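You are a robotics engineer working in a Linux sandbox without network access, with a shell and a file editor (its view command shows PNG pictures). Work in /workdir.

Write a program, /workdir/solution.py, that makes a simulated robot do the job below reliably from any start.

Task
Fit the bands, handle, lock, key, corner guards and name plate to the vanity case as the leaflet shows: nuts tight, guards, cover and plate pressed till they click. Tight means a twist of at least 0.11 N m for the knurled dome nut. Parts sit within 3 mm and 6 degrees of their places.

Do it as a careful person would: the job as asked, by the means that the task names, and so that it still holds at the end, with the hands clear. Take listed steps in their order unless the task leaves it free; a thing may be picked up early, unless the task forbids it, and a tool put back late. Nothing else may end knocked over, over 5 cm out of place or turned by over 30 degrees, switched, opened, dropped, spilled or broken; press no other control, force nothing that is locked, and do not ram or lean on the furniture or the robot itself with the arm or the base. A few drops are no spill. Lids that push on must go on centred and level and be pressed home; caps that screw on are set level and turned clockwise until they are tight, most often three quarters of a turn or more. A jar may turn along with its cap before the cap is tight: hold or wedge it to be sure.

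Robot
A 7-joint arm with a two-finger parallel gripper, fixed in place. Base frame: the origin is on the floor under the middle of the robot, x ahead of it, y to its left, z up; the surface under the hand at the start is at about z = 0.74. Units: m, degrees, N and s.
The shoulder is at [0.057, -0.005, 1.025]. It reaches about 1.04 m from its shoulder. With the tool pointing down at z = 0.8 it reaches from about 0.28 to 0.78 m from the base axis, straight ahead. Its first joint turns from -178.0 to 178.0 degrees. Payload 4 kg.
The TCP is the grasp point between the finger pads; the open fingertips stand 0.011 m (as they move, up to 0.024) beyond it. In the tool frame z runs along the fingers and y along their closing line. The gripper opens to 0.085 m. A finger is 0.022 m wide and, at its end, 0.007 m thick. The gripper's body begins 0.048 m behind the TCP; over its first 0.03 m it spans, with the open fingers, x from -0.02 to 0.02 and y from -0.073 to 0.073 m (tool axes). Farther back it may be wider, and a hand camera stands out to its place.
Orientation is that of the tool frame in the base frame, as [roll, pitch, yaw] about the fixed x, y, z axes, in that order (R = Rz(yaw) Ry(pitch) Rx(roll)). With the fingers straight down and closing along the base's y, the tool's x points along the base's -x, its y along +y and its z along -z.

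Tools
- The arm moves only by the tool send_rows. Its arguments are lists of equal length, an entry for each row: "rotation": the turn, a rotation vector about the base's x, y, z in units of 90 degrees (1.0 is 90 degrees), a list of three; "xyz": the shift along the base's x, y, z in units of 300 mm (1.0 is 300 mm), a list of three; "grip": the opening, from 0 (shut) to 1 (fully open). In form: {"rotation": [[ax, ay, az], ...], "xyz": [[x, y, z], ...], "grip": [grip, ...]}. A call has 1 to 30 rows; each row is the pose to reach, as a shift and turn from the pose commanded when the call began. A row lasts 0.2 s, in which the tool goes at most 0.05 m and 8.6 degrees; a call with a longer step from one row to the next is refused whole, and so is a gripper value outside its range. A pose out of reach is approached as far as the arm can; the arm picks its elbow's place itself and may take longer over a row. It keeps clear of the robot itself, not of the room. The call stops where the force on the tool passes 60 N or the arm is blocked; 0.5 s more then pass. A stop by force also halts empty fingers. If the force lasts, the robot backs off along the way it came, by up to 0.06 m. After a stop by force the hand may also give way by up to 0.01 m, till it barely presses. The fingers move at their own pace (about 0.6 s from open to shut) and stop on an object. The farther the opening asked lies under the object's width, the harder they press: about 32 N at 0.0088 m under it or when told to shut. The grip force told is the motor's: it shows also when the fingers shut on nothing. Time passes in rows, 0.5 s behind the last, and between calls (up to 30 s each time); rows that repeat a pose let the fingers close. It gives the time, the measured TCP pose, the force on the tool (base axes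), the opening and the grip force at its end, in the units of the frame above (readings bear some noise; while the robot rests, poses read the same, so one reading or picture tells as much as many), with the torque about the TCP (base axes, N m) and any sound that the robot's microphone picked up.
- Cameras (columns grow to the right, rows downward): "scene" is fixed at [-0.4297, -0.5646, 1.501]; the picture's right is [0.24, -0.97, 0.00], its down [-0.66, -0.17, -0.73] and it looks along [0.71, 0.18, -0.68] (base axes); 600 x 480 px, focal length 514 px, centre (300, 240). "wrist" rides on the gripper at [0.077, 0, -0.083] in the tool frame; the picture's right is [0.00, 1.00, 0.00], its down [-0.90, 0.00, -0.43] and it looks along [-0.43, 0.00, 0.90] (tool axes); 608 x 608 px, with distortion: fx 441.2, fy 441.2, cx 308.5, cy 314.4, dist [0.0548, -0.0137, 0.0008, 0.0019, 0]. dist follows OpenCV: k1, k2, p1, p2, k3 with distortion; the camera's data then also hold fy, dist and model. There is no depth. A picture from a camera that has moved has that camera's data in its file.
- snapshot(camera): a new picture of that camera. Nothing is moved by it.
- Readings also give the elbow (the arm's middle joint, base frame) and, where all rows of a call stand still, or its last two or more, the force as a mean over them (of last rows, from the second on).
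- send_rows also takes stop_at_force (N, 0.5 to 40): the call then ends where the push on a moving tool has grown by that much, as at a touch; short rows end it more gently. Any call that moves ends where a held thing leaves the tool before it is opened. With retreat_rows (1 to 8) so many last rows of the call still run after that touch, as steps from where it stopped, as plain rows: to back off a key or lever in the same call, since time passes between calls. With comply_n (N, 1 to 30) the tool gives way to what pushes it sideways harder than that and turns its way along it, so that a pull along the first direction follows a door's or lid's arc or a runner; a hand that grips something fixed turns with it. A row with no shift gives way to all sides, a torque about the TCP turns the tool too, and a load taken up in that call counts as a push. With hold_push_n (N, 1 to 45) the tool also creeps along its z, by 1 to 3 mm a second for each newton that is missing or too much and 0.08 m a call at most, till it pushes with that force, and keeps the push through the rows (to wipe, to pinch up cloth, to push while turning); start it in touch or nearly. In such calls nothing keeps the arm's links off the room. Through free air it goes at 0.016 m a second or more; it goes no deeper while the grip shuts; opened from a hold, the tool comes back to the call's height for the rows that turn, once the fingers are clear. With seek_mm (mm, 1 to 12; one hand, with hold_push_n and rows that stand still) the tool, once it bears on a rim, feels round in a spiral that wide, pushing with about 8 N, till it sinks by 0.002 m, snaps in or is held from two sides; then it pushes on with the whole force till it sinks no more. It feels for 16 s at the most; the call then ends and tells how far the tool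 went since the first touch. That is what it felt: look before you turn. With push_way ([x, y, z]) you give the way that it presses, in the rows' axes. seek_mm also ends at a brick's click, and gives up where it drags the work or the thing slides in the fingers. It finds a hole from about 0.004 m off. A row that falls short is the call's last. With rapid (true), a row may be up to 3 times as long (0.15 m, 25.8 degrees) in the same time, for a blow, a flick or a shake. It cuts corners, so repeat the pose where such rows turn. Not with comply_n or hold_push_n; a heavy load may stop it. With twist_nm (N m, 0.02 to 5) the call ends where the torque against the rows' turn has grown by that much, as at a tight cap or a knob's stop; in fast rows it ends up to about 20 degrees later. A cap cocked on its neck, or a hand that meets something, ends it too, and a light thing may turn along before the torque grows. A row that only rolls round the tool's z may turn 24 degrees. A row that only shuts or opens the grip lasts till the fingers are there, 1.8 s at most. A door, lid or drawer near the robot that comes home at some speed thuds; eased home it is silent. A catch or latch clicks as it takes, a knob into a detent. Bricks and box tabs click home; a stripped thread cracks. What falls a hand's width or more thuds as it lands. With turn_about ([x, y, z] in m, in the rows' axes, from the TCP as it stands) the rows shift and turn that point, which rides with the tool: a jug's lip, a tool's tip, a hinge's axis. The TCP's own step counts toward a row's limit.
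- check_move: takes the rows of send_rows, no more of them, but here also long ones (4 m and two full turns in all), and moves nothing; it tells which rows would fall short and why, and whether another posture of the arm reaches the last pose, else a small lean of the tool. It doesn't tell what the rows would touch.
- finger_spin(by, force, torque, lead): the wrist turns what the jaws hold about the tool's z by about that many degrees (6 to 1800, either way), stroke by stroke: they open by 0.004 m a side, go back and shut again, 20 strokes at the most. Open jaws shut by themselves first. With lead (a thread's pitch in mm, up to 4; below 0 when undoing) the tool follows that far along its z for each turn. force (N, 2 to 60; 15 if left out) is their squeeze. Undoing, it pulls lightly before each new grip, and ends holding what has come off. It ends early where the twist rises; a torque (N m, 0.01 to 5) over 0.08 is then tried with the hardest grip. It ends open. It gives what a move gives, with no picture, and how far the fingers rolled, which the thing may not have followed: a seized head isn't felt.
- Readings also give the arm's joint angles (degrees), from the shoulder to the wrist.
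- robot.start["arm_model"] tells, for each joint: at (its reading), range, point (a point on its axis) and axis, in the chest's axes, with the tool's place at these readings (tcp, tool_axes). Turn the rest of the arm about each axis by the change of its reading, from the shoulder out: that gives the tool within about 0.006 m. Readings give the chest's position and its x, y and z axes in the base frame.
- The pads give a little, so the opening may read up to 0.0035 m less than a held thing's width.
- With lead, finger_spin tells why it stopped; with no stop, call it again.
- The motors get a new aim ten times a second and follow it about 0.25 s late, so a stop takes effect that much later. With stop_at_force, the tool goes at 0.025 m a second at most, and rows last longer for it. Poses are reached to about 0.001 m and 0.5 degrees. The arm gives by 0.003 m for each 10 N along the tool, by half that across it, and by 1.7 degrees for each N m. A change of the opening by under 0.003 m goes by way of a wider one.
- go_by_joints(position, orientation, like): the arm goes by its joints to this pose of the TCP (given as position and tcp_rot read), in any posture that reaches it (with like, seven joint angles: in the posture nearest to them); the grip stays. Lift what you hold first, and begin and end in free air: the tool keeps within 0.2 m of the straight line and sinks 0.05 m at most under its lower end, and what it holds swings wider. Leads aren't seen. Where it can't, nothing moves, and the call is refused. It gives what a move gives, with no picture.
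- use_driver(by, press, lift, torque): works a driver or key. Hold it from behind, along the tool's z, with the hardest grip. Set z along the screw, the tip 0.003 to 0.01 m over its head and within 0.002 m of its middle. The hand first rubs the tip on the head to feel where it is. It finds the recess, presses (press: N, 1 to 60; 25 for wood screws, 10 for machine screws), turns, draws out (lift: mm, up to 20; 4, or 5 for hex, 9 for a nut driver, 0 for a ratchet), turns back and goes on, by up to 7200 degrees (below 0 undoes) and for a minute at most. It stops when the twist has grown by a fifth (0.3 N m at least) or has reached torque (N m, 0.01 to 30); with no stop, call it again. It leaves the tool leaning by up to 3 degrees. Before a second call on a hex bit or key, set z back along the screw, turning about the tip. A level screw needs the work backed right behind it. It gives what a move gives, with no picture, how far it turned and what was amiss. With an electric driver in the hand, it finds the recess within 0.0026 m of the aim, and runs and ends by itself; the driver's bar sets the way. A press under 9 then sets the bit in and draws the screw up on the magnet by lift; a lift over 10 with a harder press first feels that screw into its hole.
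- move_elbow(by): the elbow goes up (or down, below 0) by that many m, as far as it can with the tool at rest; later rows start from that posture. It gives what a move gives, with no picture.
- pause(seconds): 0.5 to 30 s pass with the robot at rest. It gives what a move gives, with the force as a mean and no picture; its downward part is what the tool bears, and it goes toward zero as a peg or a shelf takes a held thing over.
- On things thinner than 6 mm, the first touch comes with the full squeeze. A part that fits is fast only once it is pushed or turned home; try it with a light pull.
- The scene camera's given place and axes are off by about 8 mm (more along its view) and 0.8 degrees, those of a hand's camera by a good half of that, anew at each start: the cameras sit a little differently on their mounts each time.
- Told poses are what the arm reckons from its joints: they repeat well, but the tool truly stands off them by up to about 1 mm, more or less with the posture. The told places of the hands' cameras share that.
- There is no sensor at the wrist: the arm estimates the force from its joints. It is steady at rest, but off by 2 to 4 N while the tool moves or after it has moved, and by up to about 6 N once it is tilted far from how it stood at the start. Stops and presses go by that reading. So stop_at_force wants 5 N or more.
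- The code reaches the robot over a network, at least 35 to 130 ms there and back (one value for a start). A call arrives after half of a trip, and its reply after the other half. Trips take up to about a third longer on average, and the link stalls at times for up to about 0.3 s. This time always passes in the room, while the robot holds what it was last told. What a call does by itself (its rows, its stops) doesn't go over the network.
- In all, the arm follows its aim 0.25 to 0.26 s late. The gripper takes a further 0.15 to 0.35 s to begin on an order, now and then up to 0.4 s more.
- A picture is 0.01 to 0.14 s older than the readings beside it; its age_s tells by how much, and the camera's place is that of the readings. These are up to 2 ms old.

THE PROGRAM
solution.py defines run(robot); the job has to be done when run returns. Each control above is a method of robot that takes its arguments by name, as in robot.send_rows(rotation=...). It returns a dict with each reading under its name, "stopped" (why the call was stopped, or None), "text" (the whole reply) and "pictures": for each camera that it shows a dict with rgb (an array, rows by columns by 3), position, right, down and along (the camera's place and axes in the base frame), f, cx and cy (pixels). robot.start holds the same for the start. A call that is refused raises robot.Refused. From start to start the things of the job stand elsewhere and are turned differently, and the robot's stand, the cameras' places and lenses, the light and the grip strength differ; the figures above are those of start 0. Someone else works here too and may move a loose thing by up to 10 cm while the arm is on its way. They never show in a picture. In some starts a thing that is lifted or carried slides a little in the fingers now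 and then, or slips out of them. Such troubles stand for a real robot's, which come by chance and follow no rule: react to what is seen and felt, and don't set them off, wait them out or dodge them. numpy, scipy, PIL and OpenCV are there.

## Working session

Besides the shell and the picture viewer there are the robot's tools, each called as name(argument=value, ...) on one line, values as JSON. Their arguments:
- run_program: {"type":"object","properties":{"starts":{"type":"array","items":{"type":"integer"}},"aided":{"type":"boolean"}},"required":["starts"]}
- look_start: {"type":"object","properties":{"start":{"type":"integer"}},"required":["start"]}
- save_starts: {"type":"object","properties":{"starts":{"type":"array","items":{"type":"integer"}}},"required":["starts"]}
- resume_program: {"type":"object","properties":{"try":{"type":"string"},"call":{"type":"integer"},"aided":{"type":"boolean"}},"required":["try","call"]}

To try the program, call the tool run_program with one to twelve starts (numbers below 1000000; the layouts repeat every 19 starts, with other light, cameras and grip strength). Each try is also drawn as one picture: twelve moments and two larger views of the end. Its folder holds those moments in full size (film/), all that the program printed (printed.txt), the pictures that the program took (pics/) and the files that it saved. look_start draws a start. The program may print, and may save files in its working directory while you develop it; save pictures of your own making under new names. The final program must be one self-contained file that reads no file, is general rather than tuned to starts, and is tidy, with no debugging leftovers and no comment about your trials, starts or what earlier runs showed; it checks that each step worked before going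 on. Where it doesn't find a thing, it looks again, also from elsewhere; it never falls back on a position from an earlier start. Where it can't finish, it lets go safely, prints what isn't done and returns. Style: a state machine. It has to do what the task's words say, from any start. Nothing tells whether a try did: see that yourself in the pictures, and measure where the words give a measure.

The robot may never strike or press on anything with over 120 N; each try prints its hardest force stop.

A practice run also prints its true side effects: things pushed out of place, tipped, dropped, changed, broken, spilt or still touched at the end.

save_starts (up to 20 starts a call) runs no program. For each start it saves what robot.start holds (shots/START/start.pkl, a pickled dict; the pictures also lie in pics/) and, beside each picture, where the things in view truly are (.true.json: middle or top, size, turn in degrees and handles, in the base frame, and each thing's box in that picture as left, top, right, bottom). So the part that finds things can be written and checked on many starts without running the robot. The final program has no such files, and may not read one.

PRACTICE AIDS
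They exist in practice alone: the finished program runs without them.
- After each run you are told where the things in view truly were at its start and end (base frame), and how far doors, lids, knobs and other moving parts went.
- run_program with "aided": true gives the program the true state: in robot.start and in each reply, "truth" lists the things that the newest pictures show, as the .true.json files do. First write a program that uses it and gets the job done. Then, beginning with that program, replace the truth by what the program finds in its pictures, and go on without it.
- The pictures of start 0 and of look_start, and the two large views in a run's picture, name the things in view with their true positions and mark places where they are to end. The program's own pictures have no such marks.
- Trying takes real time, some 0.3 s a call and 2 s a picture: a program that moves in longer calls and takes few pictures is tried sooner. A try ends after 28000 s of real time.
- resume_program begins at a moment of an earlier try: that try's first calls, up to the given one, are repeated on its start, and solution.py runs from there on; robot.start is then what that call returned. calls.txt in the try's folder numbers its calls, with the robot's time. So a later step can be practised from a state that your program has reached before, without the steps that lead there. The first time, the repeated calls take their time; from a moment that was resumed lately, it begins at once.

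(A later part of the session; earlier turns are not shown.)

View /workdir/pics/a.png

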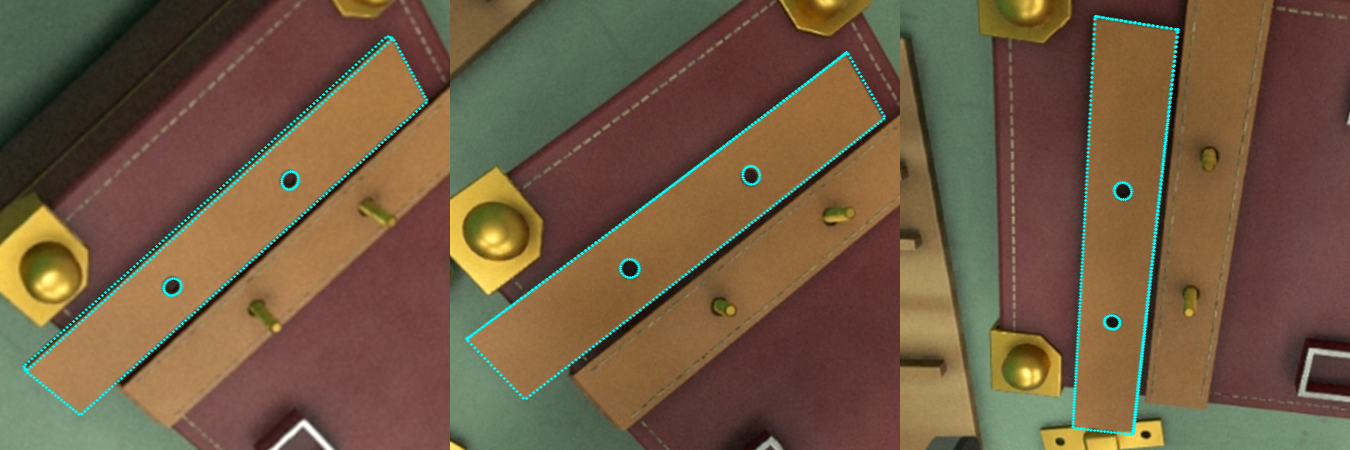

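```bash
cd /workdir && wc -l src/*.py && ls dev && ls
```

```text
    98 src/a_geom.py
   103 src/b_shape.py
   171 src/c_parts.py
   312 src/d_view.py
   356 src/e_arm.py
   246 src/f_plan.py
   336 src/g_find.py
   615 src/h_job.py
  2237 total
L.sh
arm0.py
base0.py
build.sh
cal006.pkl
crops.py
e1.py
e2.py
e3.py
hooks.py
lib.py
mont.py
replay.py
resume.py
sh2.py
shots.py
sub.py
sum.sh
t1.py
t10.py
t11.py
t12.py
t13.py
t14.py
t15.py
t16.py
t17.py
t18.py
t19.py
t2.py
t20.py
t21.py
t22.py
t23.py
t24.py
t25.py
t26.py
t27.py
t28.py
t29.py
t3.py
t30.py
t31.py
t32.py
t33.py
t34.py
t4.py
t5.py
t6.py
t7.py
t8.py
t9.py
util.py
x1.py
x_lock.py
x_noguards.py
__pycache__
dev
pics
py
runs
shots
solution.py
src
src_020
src_021
start0
```

```bash
cd /workdir && cat src/a_geom.py src/b_shape.py src/c_parts.py
```

```text
import contextlib
import copy
import itertools
from dataclasses import dataclass, field
from enum import Enum, auto
from operator import itemgetter

import cv2
import numpy as np
from scipy.optimize import least_squares
from scipy.spatial import ConvexHull, cKDTree
from scipy.spatial.transform import Rotation

MM = 1e-3
UP = np.array([0.0, 0.0, 1.0])
cost_of = itemgetter(0)


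# ---------------------------------------------------------------- poses (4 x 4 matrices)

def unit(v):
    v = np.asarray(v, float)
    return v / np.maximum(np.linalg.norm(v, axis=-1, keepdims=True), 1e-12)


def pose(rotation=None, position=(0, 0, 0)):
    T = np.eye(4)
    if rotation is not None:
        T[:3, :3] = rotation
    T[:3, 3] = position
    return T


def shift(x=0.0, y=0.0, z=0.0):
    return pose(None, (x, y, z))


def turn(axis, degrees):
    i, j = {"x": (1, 2), "y": (2, 0), "z": (0, 1)}[axis]
    c, s = np.cos(np.radians(degrees)), np.sin(np.radians(degrees))
    T = np.eye(4)
    T[i, i], T[i, j], T[j, i], T[j, j] = c, -s, s, c
    return T


def inv(T):
    return pose(T[:3, :3].T, -T[:3, :3].T @ T[:3, 3])


def apply(T, points):
    return np.asarray(points, float) @ T[:3, :3].T + T[:3, 3]


def moved(T, by):
    return pose(T[:3, :3], T[:3, 3] + by)


def nudge(step):
    """The pose of a small step: three shifts (m) and a rotation vector (rad)."""
    return pose(Rotation.from_rotvec(step[3:]).as_matrix(), step[:3])


def rotvec(T):
    return Rotation.from_matrix(T[:3, :3]).as_rotvec()


def angle_of(cosine):
    return np.degrees(np.arccos(np.clip(cosine, -1, 1)))


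def gap(A, B):
    """Distance (m) and angle (degrees) between two poses."""
    return np.linalg.norm(A[:3, 3] - B[:3, 3]), angle_of((np.sum(A[:3, :3] * B[:3, :3]) - 1) / 2)


def between(A, B, share):
    partial = Rotation.from_rotvec(share * rotvec(B @ inv(A))).as_matrix()
    return pose(partial @ A[:3, :3], A[:3, 3] + share * (B[:3, 3] - A[:3, 3]))


def heading(v):
    return np.degrees(np.arctan2(v[1], v[0]))


def lean(v):
    """Angle of a unit vector from the vertical."""
    return angle_of(v[2])


def righting(v):
    """The least turn that makes a unit vector point up."""
    return turn("z", heading(v)) @ turn("y", -lean(v)) @ turn("z", -heading(v))


def wrap(degrees, period=360.0):
    return (degrees + period / 2) % period - period / 2


# ---------------------------------------------------------------- shapes (given in mm)

def box(x0, x1, y0, y1, z0, z1):
    return np.array(list(itertools.product((x0, x1), (y0, y1), (z0, z1))), float)


def slab(length, width, z0, z1, x=0.0, y=0.0):
    return box(x - length / 2, x + length / 2, y - width / 2, y + width / 2, z0, z1)


def ring(radius, z, x=0.0, y=0.0, sides=24):
    a = np.arange(sides) * 2 * np.pi / sides
    return np.c_[x + radius * np.cos(a), y + radius * np.sin(a), np.full(sides, z)]


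def frame(length, width, z, x=0.0, y=0.0):
    return np.array([[x + a * length / 2, y + b * width / 2, z]
                     for a, b in ((1, 1), (-1, 1), (-1, -1), (1, -1))])


def lathe(profile, x=0.0, y=0.0, sides=24):
    return np.vstack([ring(radius, z, x, y, sides) for radius, z in profile])


def planes_of(corners):
    """The faces of a convex solid as rows (normal, offset); inside is below zero."""
    planes = ConvexHull(corners).equations
    return planes[np.unique(planes.round(6) + 0.0, axis=0, return_index=True)[1]]


def depth_outside(planes, points):
    return (points @ planes[:, :3].T + planes[:, 3]).max(axis=-1)


def shadowed(planes, points, eye, slack=0.15 * MM):
    """Which of the points a convex solid hides from the eye."""
    start = planes[:, :3] @ points.T + planes[:, 3:] + slack
    rate = planes[:, :3] @ (eye - points).T + 1e-15
    cross = -start / rate
    enter = np.where(rate < 0, cross, 0).max(axis=0)
    leave = np.where(rate > 0, cross, 1).min(axis=0)
    return np.maximum(enter, 0) < np.minimum(leave, 1)


class Shape:
    """A thing as convex solids, with outlines drawn on its upward faces, sampled along its edges.

    marks are outlines at which the colour changes, seams are bright lines; both are closed loops.
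    The marks in under are on its downward faces.
    Solids in mute hide what is behind them but show no edges of their own.
    """

    def __init__(self, solids, marks=(), seams=(), mute=(), under=(), spacing=1.5, creases=0.5):
        self.solids = [np.asarray(s, float) * MM for s in (*solids, *mute)]
        self.planes = [planes_of(s) for s in self.solids]
        self.corners = np.vstack(self.solids)
        self.middle = (self.corners.min(axis=0) + self.corners.max(axis=0)) / 2
        self.radius = np.linalg.norm(self.corners - self.middle, axis=1).max()
        self.spacing = spacing * MM
        rows = [self._solid_edges(i, creases) for i in range(len(solids))]
        for loops, face, bright in ((marks, UP, 0), (seams, UP, 1), (under, -UP, 0)):
            for loop in loops:
                for a, b in zip(loop * MM, np.roll(loop, -1, axis=0) * MM):
                    rows.append(self._sample(a, b, face, face, 1.0, bright))
        table = np.vstack(rows)
        self.point, self.along, self.left, self.right = (table[:, i:i + 3] for i in (0, 3, 6, 9))
        self.crease, self.bright = table[:, 12], table[:, 13] > 0

    def _sample(self, a, b, left, right, crease, bright):
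        n = max(1, round(np.linalg.norm(b - a) / self.spacing))
        points = a + np.outer((np.arange(n) + 0.5) / n, b - a)
        return np.c_[points, np.tile([*(b - a) / n, *left, *right, crease, bright], (n, 1))]

    def _solid_edges(self, index, creases):
        corners = self.solids[index]
        hull = ConvexHull(corners)
        rows = []
        for face, neighbours in enumerate(hull.neighbors):
            for k, other in enumerate(neighbours):
                left, right = hull.equations[face, :3], hull.equations[other, :3]
                if other > face and left @ right < 0.9999:
                    a, b = corners[np.delete(hull.simplices[face], k)]
                    rows.append(self._sample(a, b, left, right, creases * (left @ right < 0.5), 0))
        table = np.vstack(rows)
        free = np.ones(len(table), bool)
        points, left, right = table[:, :3], table[:, 6:9], table[:, 9:12]
        for planes in self.planes[:index] + self.planes[index + 1:]:
            for way in (left, right):
                free &= depth_outside(planes, points + 0.1 * MM * way) > 0.06 * MM
        return table[free]

    def edges_from(self, eye):
        """The samples seen from the eye (in the shape's frame), and how sharp each should be."""
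        sight = eye - self.point
        a = np.einsum("ij,ij->i", sight, self.left) > 0
        b = np.einsum("ij,ij->i", sight, self.right) > 0
        weight = np.where(a != b, 1.0, (a & b) * self.crease)
        seen = np.flatnonzero(weight)
        for planes in self.planes:
            seen = seen[~shadowed(planes, self.point[seen], eye)]
        return seen, weight[seen]


# ---------------------------------------------------------------- the kit (sizes in mm)

@dataclass
class Pinch:
    """A way to have a part between the pads."""
    centre: tuple           # the point midway between the pads
    spin: float             # the closing line, as a turn of the part's y about its z
    width: float
    depth: float            # how far past the centre the fingertips should reach
    floor: float = None     # a level of the part that the fingertips have to stay above
    cost: float = 0.0
    under: float = 0.0      # how far the fingertips may reach below the part's foot
    flat: bool = True       # whether the pads lie on flat faces, which square the part up
    roll: float = 0.0       # how far the closing line rises out of the part's level
    bite: float = 0.2       # how far inside the pads' rim the centre has to be

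    @property
    def axes(self):
        return shift(*np.multiply(self.centre, MM)) @ turn("z", self.spin) @ turn("x", 180 + self.roll)


@dataclass(eq=False)
class Kind:
    name: str
    shape: Shape
    material: str
    symmetry: float         # the turn about z after which the part is the same; 0 if it is round
    pinches: list
    rests: list             # how it can lie: the lean of its z, and the heading in it of the side that is up
    entry: float            # how far over its seat it first meets the case
    fastening: str = None
    faintness: float = 0.0  # by how much its outline shows worse than that of other parts

    def lying(self, tilt, side):
        """The pose in which it leans so, with its middle over the origin and its foot at z = 0."""
        T = turn("y", -tilt) @ turn("z", -side) @ shift(*-self.shape.middle)
        return moved(T, -UP * apply(T, self.shape.corners)[:, 2].min())

    def twins(self, T):
        """All poses in which the part stands as it does at T."""
        return [T @ turn("z", a) for a in np.arange(0, 360, self.symmetry or 15)]

    @property
    def resting_ups(self):
        """The directions in the part that are up as it lies in its various ways, the usual one first."""
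        return np.array([twin[2, :3] for rest in self.rests for twin in self.twins(self.lying(*rest))])

    def toppled(self, ups):
        """The directions in the part that end up on top if it is let go with these on top."""
        solids = self.shape.solids
        centre = np.average([(solid.min(axis=0) + solid.max(axis=0)) / 2 for solid in solids], axis=0,
                            weights=[ConvexHull(solid).volume for solid in solids])
        arms = self.shape.corners[ConvexHull(self.shape.corners).vertices] - centre
        for _ in range(400):
            foot = arms[(ups @ arms.T).argmin(axis=1)]
            ups = unit(ups + 0.02 * unit(foot - ups * np.sum(foot * ups, axis=1, keepdims=True)))
        return ups

    def misfit(self, A, B):
        """Distance and angle between two poses of the part, its symmetry allowed for."""
        distance = np.linalg.norm(apply(A, self.shape.middle) - apply(B, self.shape.middle))
        if not self.symmetry:
            return distance, lean(A[:3, :3].T @ B[:3, 2])
        return distance, min(gap(A, twin)[1] for twin in self.twins(B))


def guard_shape():
    wall = np.array([[x, y, z] for x in (0, 3)
                     for y, z in ((3, 0), (-27.5, 0), (-27.5, -10), (-17.8, -17.8), (3, -17.8))])
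    top = np.array([[x, y, z] for z in (0, 3)
                    for x, y in ((3, 3), (-27.5, 3), (-27.5, -18.5), (-18.5, -27.5), (3, -27.5))])
    knob = lathe([(9.47, 3), (9.47, 11.25), (6.5, 14.7), (3.9, 15.5), (0.5, 16)], -13.75, -13.75)
    return Shape([top, wall, wall[:, [1, 0, 2]], knob], spacing=1)


def handle_shape():
    angle = np.radians([4, 17, 31, 45, 60, 75, 90, 105, 120, 135, 149, 163, 176])
    radius = np.array([50.35, 49.8, 48.8, 47.4, 44.65, 41.65, 40.25])
    path = np.r_[radius, radius[-2::-1]][:, None] * np.c_[np.cos(angle), np.sin(angle)] + (0, 0.3)
    section = ring(6.9, 0, sides=16)
    hoops = [np.c_[x + section[:, 0] * dz, section[:, 1], z - section[:, 0] * dx]
             for (x, z), (dx, dz) in zip(path, unit(np.gradient(path, axis=0)))]
    tabs = [box(s * 44.1, s * 89.6, -8.9, 8.9, 0, 3.4) for s in (1, -1)]
    lips = [box(s * 84.3, s * 89.6, -8.9, 8.9, 3.4, 7.2) for s in (1, -1)]
    return Shape(tabs + lips + [np.vstack(pair) for pair in zip(hoops, hoops[1:])], creases=0.3)


def key_shape():
    head = np.array([[s * x, y, z] for s in (1, -1) for y in (-1.1, 1.1)
                     for x, z in ((4.1, 15.7), (10.7, 23.3), (10.7, 32.4), (7.1, 36))])
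    return Shape([head, slab(8.2, 2.2, 0, 15.7)], spacing=1, creases=1)


def stud_holes(z):
    return [ring(3.27, z, 0, y) for y in (-28, 28)]


GUARD = Kind("corner guard", guard_shape(), "brass", 360,
             [Pinch((-13.75, -13.75, 8), a, 19, 4, 3, flat=False) for a in range(0, 180, 15)]
             + [Pinch((-12.25, -12.25, -3), 45, 43.5, 8, cost=2, flat=False)]
             + [Pinch((-12.25, -4, -1), 90, 31, 8, cost=2), Pinch((-4, -12.25, -1), 0, 31, 8, cost=2)],
             [(42.2, 45), (131, 180), (131, 270), (116, 45), (146, 225), (90, 0), (90, 90), (90, 180), (90, 270)], 18, "press")
BAND = Kind("band", Shape([slab(27.5, 169.3, 0, 4)], stud_holes(4),
                          [np.array([[x, -80, 4], [x, 80, 4]]) for x in (-11.25, 11.25)], under=stud_holes(0)), "leather", 180,
            [Pinch((0, y, 2), 90, 28, 4, cost=abs(y) / 15, under=3) for y in (0, -15, 15, -45, 45, -72, 72)], [(0, 0), (180, 0)], 23)
SADDLE = Kind("saddle", Shape([box(-10.85, 10.85, s * 9.85, s * 38.75, 0, 7.75) for s in (1, -1)]
                              + [slab(21.7, 19.7, 0, 3.3)], stud_holes(7.75), under=stud_holes(0), spacing=1), "steel", 180,
              [Pinch((0, 0, 2), 90, 22, 4, under=3), Pinch((0, 0, 4), 0, 78, 4, cost=3)], [(0, 0), (180, 0), (90, 0)], 19)
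HANDLE = Kind("handle", handle_shape(), "leather", 180,
              [Pinch((0, 0, 40.5), 0, 14, 9, cost=abs(roll) / 30, flat=False, roll=roll, bite=2) for roll in range(-75, 91, 15)]
              + [Pinch((s * x, 0, z), -90 * s, 15, 6, cost=5, flat=False, roll=roll, bite=2)
                 for s in (1, -1) for x, z, roll in ((47.4, 14.8, 21), (41.6, 25.2, 37), (33.3, 33.6, 55))],
              [(0, 0), (93, 90)], 5)
BRIDGE = Kind("bridge", Shape([slab(19.8, 77.6, 0, 3.5), np.vstack([slab(14, 19.4, 3.5, 10.5), slab(11, 16.4, 3.5, 12)])],
                              stud_holes(3.5), under=stud_holes(0), spacing=1), "brass", 180,
              [Pinch((0, 0, 8.5), 0, 19.5, 3.5, 4), Pinch((0, 0, 8.5), 90, 14, 3.5, 4),
               Pinch((0, 0, 2), 90, 20, 2, cost=1), Pinch((0, 0, 2), 0, 78, 4, cost=4)], [(0, 0), (180, 0), (113, 0)], 11)
NUT_WIDTH, NUT_HEIGHT, NUT_TRAVEL, THREAD_PITCH = 18.0, 15.6, 4.7, 0.8
NUT = Kind("nut", Shape([lathe([(8.93, 0), (8.93, 9), (6.6, 12.65), (3.8, 14.7), (0.5, 15.6)])], spacing=1), "brass", 0,
           [Pinch((0, 0, 5.5), a, NUT_WIDTH, 3.5) for a in range(0, 180, 15)], [(0, 0), (90, 0)], 8, "screw")
BARREL = Kind("lock barrel", Shape([slab(29.2, 17.2, 0, 9.1), slab(18.3, 12.3, 9.1, 20.7)], [frame(9.5, 3.6, 20.7)],
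                                   spacing=1, creases=1), "dark", 180,
              [Pinch((0, 0, 16), 0, 12.5, 5, 9.5), Pinch((0, 0, 16), 90, 18.5, 5, 9.5, cost=0.3),
               Pinch((0, 0, 5), 90, 30, 5, cost=2), Pinch((0, 0, 5), 0, 18, 5, cost=2)], [(0, 0), (96, 90), (115, 0), (180, 0)], 10)
PLATE = Kind("name plate", Shape([slab(49.4, 23.2, 0, 6.45)], [frame(42.2, 16.3, 7.2)], under=[frame(45, 19, 0)], spacing=1), "label", 180,
             [Pinch((0, 0, 4), 0, 24, 3), Pinch((0, 0, 4), 90, 50, 3, cost=0.5)], [(0, 0), (180, 90), (90, 90)], 3, "press")
COVER = Kind("lock cover", Shape([slab(42.3, 30.4, 0, 13.4)], [frame(20.7, 14.85, 13.4)], under=[frame(37, 25, 0)], spacing=1), "brass", 180,
             [Pinch((0, 0, 8), 0, 31, 5), Pinch((0, 0, 8), 90, 43, 5, cost=0.3)], [(0, 0), (180, 90), (90, 90), (90, 0)], 21, "press")
KEY = Kind("key", key_shape(), "steel", 180,
           [Pinch((0, 0, 29), 0, 2.2, 7), Pinch((0, 0, 28), 90, 21.5, 5, cost=2, under=3)], [(0, 0), (90, 90)], 12, faintness=0.2)

CASE_SIZE = np.array([300, 170, 85])
STUDS = [(x, y) for x in (-70, 70) for y in (-28, 28)]
LOCK_Y, PLATE_Y = -56, 54
CASE = Shape([lathe([(2.5, 0), (2.5, 19.8), (1.7, 22.5)], x, y, 12) for x, y in STUDS],
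             [ring(4, 0.2, x, y) for x in (-135.9, 135.9) for y in (-70.95, 70.95)]
             + [frame(44.4, 18.4, 2.8, 0, PLATE_Y), frame(36.3, 24.3, 9.45, 0, LOCK_Y), frame(30.9, 18.9, 9.45, 0, LOCK_Y)],
             [frame(286, 156, 0)], [slab(36.3, 24.3, 0, 9.45, 0, LOCK_Y)], spacing=2)
CASE_BODY = Shape([slab(*CASE_SIZE[:2], -CASE_SIZE[2], 0), *(solid / MM for solid in CASE.solids)], spacing=3)
CASE_TRIM = CASE.solids + [MM * solid for solid in (
    slab(45, 19, 0, 3, 0, PLATE_Y), *(slab(30, 6, -85, 0, x, y) for x in (-70, 70) for y in (-86, 86)))]

BOARD = slab(248.3, 308.4, 0, 9)
RAIL_TRAY = Shape([BOARD] + [slab(229, width, 9, 18, 0, y) for y, width in ((-104.8, 7.7), (-20, 7.7), (57.9, 5.8), (93.8, 5.8))],
                  spacing=3)
KEY_STAND = (74.65, -9.8)
BLOCK_TRAY = Shape([BOARD, slab(139, 13.6, 9, 18, -40, 57.1)]
                   + [slab(25.6, 25.6, 9, 31, x, -111.6) for x in (-88, -30, 28, 86)]
                   + [slab(29.5, 6.15, 9, 21, KEY_STAND[0], KEY_STAND[1] + y) for y in (-4.8, 4.8)], spacing=3)
LEAFLET_LEAN = shift(z=6) @ turn("y", 30)
LEAFLET = Shape([apply(LEAFLET_LEAN, box(0, 3, -211, 211, 0, 298))], spacing=4)
LEAFLET_STAND = Shape([np.vstack([box(-4, 152, -211, 211, 0, 0), box(145, 152, -211, 211, 265, 265)])], spacing=5)
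KEY_LEANINGS = [shift(z=5 * MM) @ turn("x", a) @ shift(z=-5 * MM) for a in (0, -3.5, 3.5)]     # in its slot
HOLDERS = {HANDLE: SADDLE, KEY: BARREL}     # parts that go into other parts, which have some play


def seat(x, y, z, spin=0):
    return shift(x * MM, y * MM, z * MM) @ turn("z", spin)


TRAY_SEATS = {KEY: seat(*KEY_STAND, 9), PLATE: seat(-40, 57.1, 18)}     # on the tray with the blocks
LEAFLET_STEPS = (
    [(GUARD, seat(x, y, -1, spin)) for x, y, spin in ((150, 85, 0), (-150, 85, 90), (-150, -85, 180), (150, -85, 270))]
    + [(BAND, seat(x, 0, 0)) for x in (-70, 70)]
    + [(SADDLE, seat(x, 0, 4)) for x in (-70, 70)]
    + [(HANDLE, seat(0, 0, 7.4))]
    + [(BRIDGE, seat(x, 0, 12)) for x in (-70, 70)]
    + [(NUT, seat(x, y, 16)) for x, y in STUDS]
    + [(BARREL, seat(0, LOCK_Y, 0)), (PLATE, seat(0, PLATE_Y, 0)), (COVER, seat(0, LOCK_Y, 0)), (KEY, seat(0, LOCK_Y, 9))])
```

```bash
cd /workdir && cat src/f_plan.py; cat dev/t24.py
```

```text
# ---------------------------------------------------------------- choosing grasps and viewpoints

@dataclass
class Grasp:
    pinch: Pinch
    tool: np.ndarray        # the tool's pose in the part's frame
    opening: float          # of the fingers as they come (mm)
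    start: np.ndarray       # where the part is taken
    goal: np.ndarray        # where it is to go
    cost: float


LET_GO = 5.0
TAKING = {6: 3, 12: 6}      # how much wider than a part the fingers may be, and the most room round them that counts
GIVING = {LET_GO: 6}
TIP_MARGIN = 0.7
STEEPEST = 72       # how far the tool may lean
STROKE = 60.0       # how far the fingers can roll on a nut beside the bridge's block
ALL_ROUND = np.array([(turn("z", 137.508 * k) @ turn("y", angle_of(1 - k / 400)))[:3, 2] for k in range(801)])


def pad_place(pinch, axes, floors):
    """Where on the pads the pinch's centre is best had, if the fingertips are to stay above the floors.

    Gives how far the centre then is inside the pads' rim, off their middle and behind their tips (mm).
    """
    across = np.arange(-10.5, 10.6, 0.5)
    depth = np.full(len(across), float(pinch.depth))
    for normal, height in floors:
        nx, ny, nz = normal @ axes[:3, :3]
        room = (height - TIP_MARGIN - PAD_HALF_WIDTH * abs(nx) - across * nx
                - (pinch.width / 2 + LET_GO / 2 + PAD_THICKNESS) * abs(ny))
        depth = np.minimum(depth, room / max(-nz, 1e-3))
    bite = np.minimum(depth, PAD_HALF_WIDTH - np.abs(across))
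    best = np.argmax(bite - 0.05 * np.abs(across))
    return bite[best], across[best], depth[best]


def slant(cosine):
    """What it costs to have the tool lean so far."""
    return (angle_of(cosine) / 40) ** 2


def strain(q):
    """How awkward a posture is for the arm."""
    return ((max(38 - q[3], 0) / 10) ** 2 + max(q[3] - 120, 0) / 20 + max(abs(q[4]) - 90, 0) / 30
            + max(32 - q[5], q[5] - 104, 0) / 12 + max(abs(q[6]) - 120, 0) / 60)


def rough_pinches(kind, up):
    """Level pinches across the whole of a part that lies with this direction up; they do for shifting it."""
    corners, pinches = kind.shape.corners / MM, []
    for spin in range(0, 180, 10):
        line = (inv(righting(up)) @ turn("z", spin))[:3, 0]
        a, b = (corners[reach > reach.max() - 0.7].mean(axis=0) for reach in (corners @ line, -corners @ line))
        width, skew = (a - b) @ line, np.linalg.norm(np.cross(a - b, line))
        if skew < 0.4 * width and width < WIDE_OPEN - 8:
            pinches.append(Pinch((a + b) / 2, heading(line) - 90, width, 5 + skew / 2, cost=3 + 6 * skew / width,
                                 flat=False, roll=90 - lean(line), bite=1 + skew / 3))
    return pinches


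def holds_on(kind, pinches, ups, failed, steepest=STEEPEST):
    """The ways to have a part in the hand while it stands with either of these directions up.

    Gives a cost, the pinch and the tool's pose in the part's frame; ways like those that have failed cost more.
    """
    for pinch in pinches:
        floors = [(up, ((pinch.centre - kind.shape.corners / MM) @ up).max() + pinch.under) for up in ups]
        floors += [] if pinch.floor is None else [(UP, pinch.centre[2] - pinch.floor)]
        for axes in [pinch.axes @ turn("y", pitch) for pitch in range(-180, 180, 6)]:
            if angle_of(-ups[0] @ axes[:3, 2]) > STEEPEST or angle_of(-ups[-1] @ axes[:3, 2]) > steepest:
                continue
            bite, across, deepest = pad_place(pinch, axes, floors)
            for depth, flip in itertools.product(deepest - np.arange(0, bite - pinch.bite, 1.0), (0, 180)):
                tool = axes @ shift(-across * MM, 0, (depth - fingertip(pinch.width)) * MM) @ turn("z", flip)
                doubt = sum(max(1.5 - gap(tool, other)[1] / 20, 0) for other in failed)
                yield pinch.cost + 2 * (1 - min(bite, depth) / pinch.depth) ** 1.5 + doubt, pinch, tool


def fouls(kind, pinch, tool):
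    """Whether some other bit of the part is in the hand's way."""
    return gap_to(hand_boxes(min(pinch.width + 1.5, WIDE_OPEN)), apply(inv(tool), kind.shape.point)) < 0


def best_place(tool, places, room, width, spares=GIVING, hover=0.0, rise=0.07, span=EASY_SPAN):
    """Of the places for a part (poses with costs), the best for a hand that has it so, up to hover (mm) over it.

    Gives the cost, the pose and the opening of the fingers.
    """
    def room_at(T, opening):
        gaps = []
        for back in (0, 0.012, 0.03):
            gaps.append(room.clearance(T @ shift(z=-back), opening) if min(gaps, default=1) > 0.3 else 0)
        return min(gaps[1:]) if min(gaps) > 0.3 else 0

    openings = [(min(width + spare, WIDE_OPEN), ample) for spare, ample in spares.items()]
    options = []
    for place, cost in places:
        T = moved(place @ tool, hover * MM * UP)
        postures = [joints_for(B, span) for B in (T, T @ shift(z=-0.035), moved(T, rise * UP))]
        if all(q is not None for q in postures):
            options.append((cost + (strain(postures[0]) + strain(postures[2])) / 2, place, T))
    best = np.inf, None, None
    for cost, place, T in sorted(options, key=cost_of):
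        if cost < best[0]:
            free, opening = max((min(room_at(T, w), ample), w) for w, ample in openings)
            if free:
                best = min(best, (cost + 3 / free - 0.5, place, opening), key=cost_of)
    return best


def best_grasp(kind, starts, goals, room, failed=()):
    """The best grasp with which a part can be taken at one of the starts and set upright at one of the goals.

    Both are pairs of a pose and a cost; at all the starts the part lies the same way up.
    """
    up = starts[0][0][2, :3]
    holds = [(cost + slant(-up @ tool[:3, 2]) + slant(-tool[2, 2]) + angle_of(-tool[2, 2]) / 20, pinch, tool)
             for cost, pinch, tool in holds_on(kind, kind.pinches, (up, UP), failed, 1 if kind is NUT else STEEPEST)]
    least = min(cost for _, cost in starts)
    best = Grasp(None, None, None, None, None, np.inf)
    for cost, pinch, tool in sorted(holds, key=cost_of):
        if cost + least < best.cost and not fouls(kind, pinch, tool):
            giving, goal, _ = best_place(tool, goals, room, pinch.width, hover=pinch.under)
            if cost + least + giving < best.cost:
                taking, start, opening = best_place(tool, starts, room, pinch.width, TAKING, rise=0.03)
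                if cost + taking + giving < best.cost:
                    best = Grasp(pinch, tool, opening, start, goal, cost + taking + giving)
    return best


class Tumble:
    """What comes of letting a part go on the table with this or that direction up, if it has lain as at T."""

    def __init__(self, kind, T):
        self.kind = kind
        self.ups = np.vstack([kind.resting_ups, ALL_ROUND])
        self.ends = kind.toppled(self.ups)
        self.usual = angle_of(self.ends @ self.ups[0]) < 15
        unchanged = angle_of(self.ends[:, 2]) > lean(T[2, :3]) - 20
        harm = np.where(self.usual, 0, 3 + angle_of(self.ends[:, 2]) / 40 + 5 * unchanged)
        near = np.exp(-(angle_of(self.ups @ ALL_ROUND.T) / 8) ** 2)
        self.costs = near @ harm[-len(ALL_ROUND):] / near.sum(axis=1) + angle_of(np.sum(self.ups * self.ends, axis=1)) / 25
        self.feet = (self.ups @ kind.shape.corners.T).min(axis=1)

    def best(self, tool, width):
        """The cost and the number of the best direction for a part that is held so, and how far (mm) it drops."""
        boxes = hand_boxes(min(width + LET_GO, WIDE_OPEN))
        heights = (self.ups @ apply(tool, corners_of(boxes)).T - self.feet[:, None]) / MM
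        drops = np.maximum(np.where(corners_of(boxes)[:, 2] > 0, 1, 6) - heights, 0).max(axis=1)
        costs = self.costs + slant(-self.ups @ tool[:3, 2]) + (drops / 4) ** 2
        k = costs.argmin()
        return costs[k], k, drops[k]

    def goals(self, tool, width, spots, room):
        """The poses, with costs, in which the hand can let the part go, and for each the pose it should end in."""
        _, k, drop = self.best(tool, width)
        found = []
        for (place, cost), spin in itertools.product(spots, range(0, 360, 20)):
            T = shift(*place) @ turn("z", spin) @ self.kind.lying(lean(self.ups[k]), heading(self.ups[k]))
            cost = best_place(tool, [(T, cost)], room, width, hover=drop, rise=0.04)[0]
            end = pose((righting(T[:3, :3] @ self.ends[k]) @ T)[:3, :3], T[:3, 3])
            if cost < np.inf:
                found.append((cost, moved(T, drop * MM * UP),
                              moved(end, (place[2] - apply(end, self.kind.shape.corners)[:, 2].min()) * UP)))
        return sorted(found, key=cost_of), self.usual[k]

    def goal(self, tool, width, spots, seats, room):
        """Where to let the part go, so that it can best be taken anew for one of its seats."""
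        found, usual = self.goals(tool, width, spots, room)
        if found and usual and self.kind.symmetry:
            onward = best_grasp(self.kind, [(end, cost) for cost, _, end in found], seats, room)
            dbg("onward", onward.cost, onward.tool, onward.start)  #DBG
            found = [option for option in found if option[2] is onward.start] or found
        return found[0][1] if found else None


def interim_grasp(kind, at, spots, seats, room, failed):
    """The best grasp with which a part can be put down where it is better to take: clear, and less overturned."""
    tumble, up = Tumble(kind, at), at[2, :3]
    holds = [(cost + slant(-up @ tool[:3, 2]), pinch, tool)
             for cost, pinch, tool in holds_on(kind, kind.pinches + rough_pinches(kind, up), [up], failed)]
    grasps = []
    for cost, pinch, tool in sorted(holds, key=cost_of):
        if (len(grasps) < 4 or cost < grasps[3].cost) and not fouls(kind, pinch, tool):
            taking, _, opening = best_place(tool, [(at, 0)], room, pinch.width, TAKING, rise=0.03)
            if taking < np.inf:
                grasps.append(Grasp(pinch, tool, opening, at, None, cost + taking + tumble.best(tool, pinch.width)[0]))
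                grasps.sort(key=lambda grasp: grasp.cost)
    for grasp in grasps[:12]:
        grasp.goal = tumble.goal(grasp.tool, grasp.pinch.width, spots, seats, room)
        if grasp.goal is not None:
            return grasp
    return None


def stroke_start(place, room):
    """The tool's pose at which the strokes on a seated nut begin: the fingers shut across the bridge."""
    options = []
    for facing in (90, -90):
        start = place @ seat(0, 0, fingertip(NUT_WIDTH) + 2.5, facing + STROKE / 2) @ turn("x", 180)
        poses = [start @ turn("z", a) for a in (0, STROKE / 2, STROKE)]
        if all(joints_for(T) is not None for T in (*poses, moved(start, 0.07 * UP))):
            free = min(room.clearance(moved(T, 0.04 * UP), NUT_WIDTH) for T in poses)
            options.append((max(strain(joints_for(T)) for T in poses) + 10 / max(free, 0.1), facing, start))
    if not options:
        raise Setback("the stud is out of reach")
    return min(options)[2]


def aimed(target, eye, facing):
    """The tool's pose at which its camera sees the target from the eye, the picture's top heading so."""
    along = unit(target - eye)
    right = unit(np.cross(along, turn("z", facing)[:3, 0]))
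    return pose(np.c_[right, np.cross(along, right), along], eye) @ turn("x", -9) @ inv(CAMERA_MOUNT)


def viewpoint(points, distance, room, arm, earlier=()):
    """A free pose from which the points show well, and from another side than from the earlier eyes."""
    target = (points.min(axis=0) + points.max(axis=0)) / 2
    radius = np.linalg.norm(points - target, axis=1).max()
    outward = heading(target - SHOULDER)
    thinness = np.linalg.inv(np.cov(points.T) + np.eye(3) * MM ** 2)
    thinness /= np.linalg.eigvalsh(thinness).max()
    options = []
    for tilt, farther in itertools.product((0, 17, 32, 45), (0, 0.04, 0.09)):
        for bearing in range(0, 360, 45 if tilt else 360):
            way = (turn("z", outward + bearing) @ turn("y", tilt))[:3, 2]
            eye = target + (distance + farther) * way
            hidden = np.zeros(len(points), bool)
            for planes in screens(room.things, eye, target, radius):
                hidden |= shadowed(planes, points, eye, -2 * MM * (depth_outside(planes, points).min() > 3 * MM))
            alike = sum(max(28 - angle_of(way @ unit(e - target)), 0) for e in earlier)
            edge_on = 1 - np.sqrt(way @ thinness @ way)
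            cost = 8 * hidden.mean() + alike / 6 + 3 * edge_on + farther / 0.05 + 0.3 * (tilt > 40)
            for facing in range(-135, 136, 45):
                T = aimed(target, eye, outward + facing)
                if (q := joints_for(T)) is not None:
                    options.append((cost + np.abs(q - arm.joints).max() / 100 + 0.3 * (strain(q) + slant(-T[2, 2])), T))
    for _, T in sorted(options, key=cost_of):
        if room.clearance(T, WIDE_OPEN, arm.load) > 25:
            return T
    raise Setback("there is no free place to look from")


from replay import *
import time
def plan(job,part,verbose=True):
    table=job.table; room=table.room(part); case=table.case.pose
    seats=[(T,0.) for k,p in job.todo if k is part.kind for T in k.twins(case@p)]
    t=time.time(); d=best_grasp(part.kind,[(part.pose,0)],seats,room,()); t1=time.time()
    dbg(' at',part.pose,'up',lean(part.pose[2,:3]),heading(part.pose[2,:3]),'direct',d.cost,d.tool,d.goal,'%.1fs'%(t1-t))
    if d.cost<4: return d,None
    g=interim_grasp(part.kind,part.pose,table.free_spots(part),seats,room,())
    if g: dbg(' interim',g.cost,'w',float(g.pinch.width),'c',float(g.pinch.cost),'open',g.opening,'lean',lean(-(g.start@g.tool)[:3,2]),lean(-(g.goal@g.tool)[:3,2]),'goal',g.goal,heading(g.goal[2,:3]),'%.1fs'%(time.time()-t1))
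    else: print(' NONE %.1fs'%(time.time()-t1))
    return d,g
if __name__=='__main__':
  for a in sys.argv[1:]:
    run,n=a.split(':'); job=state('020_start'+run if len(run)<3 else run,int(n)); print(a,job.part.kind.name); plan(job,job.part)
```

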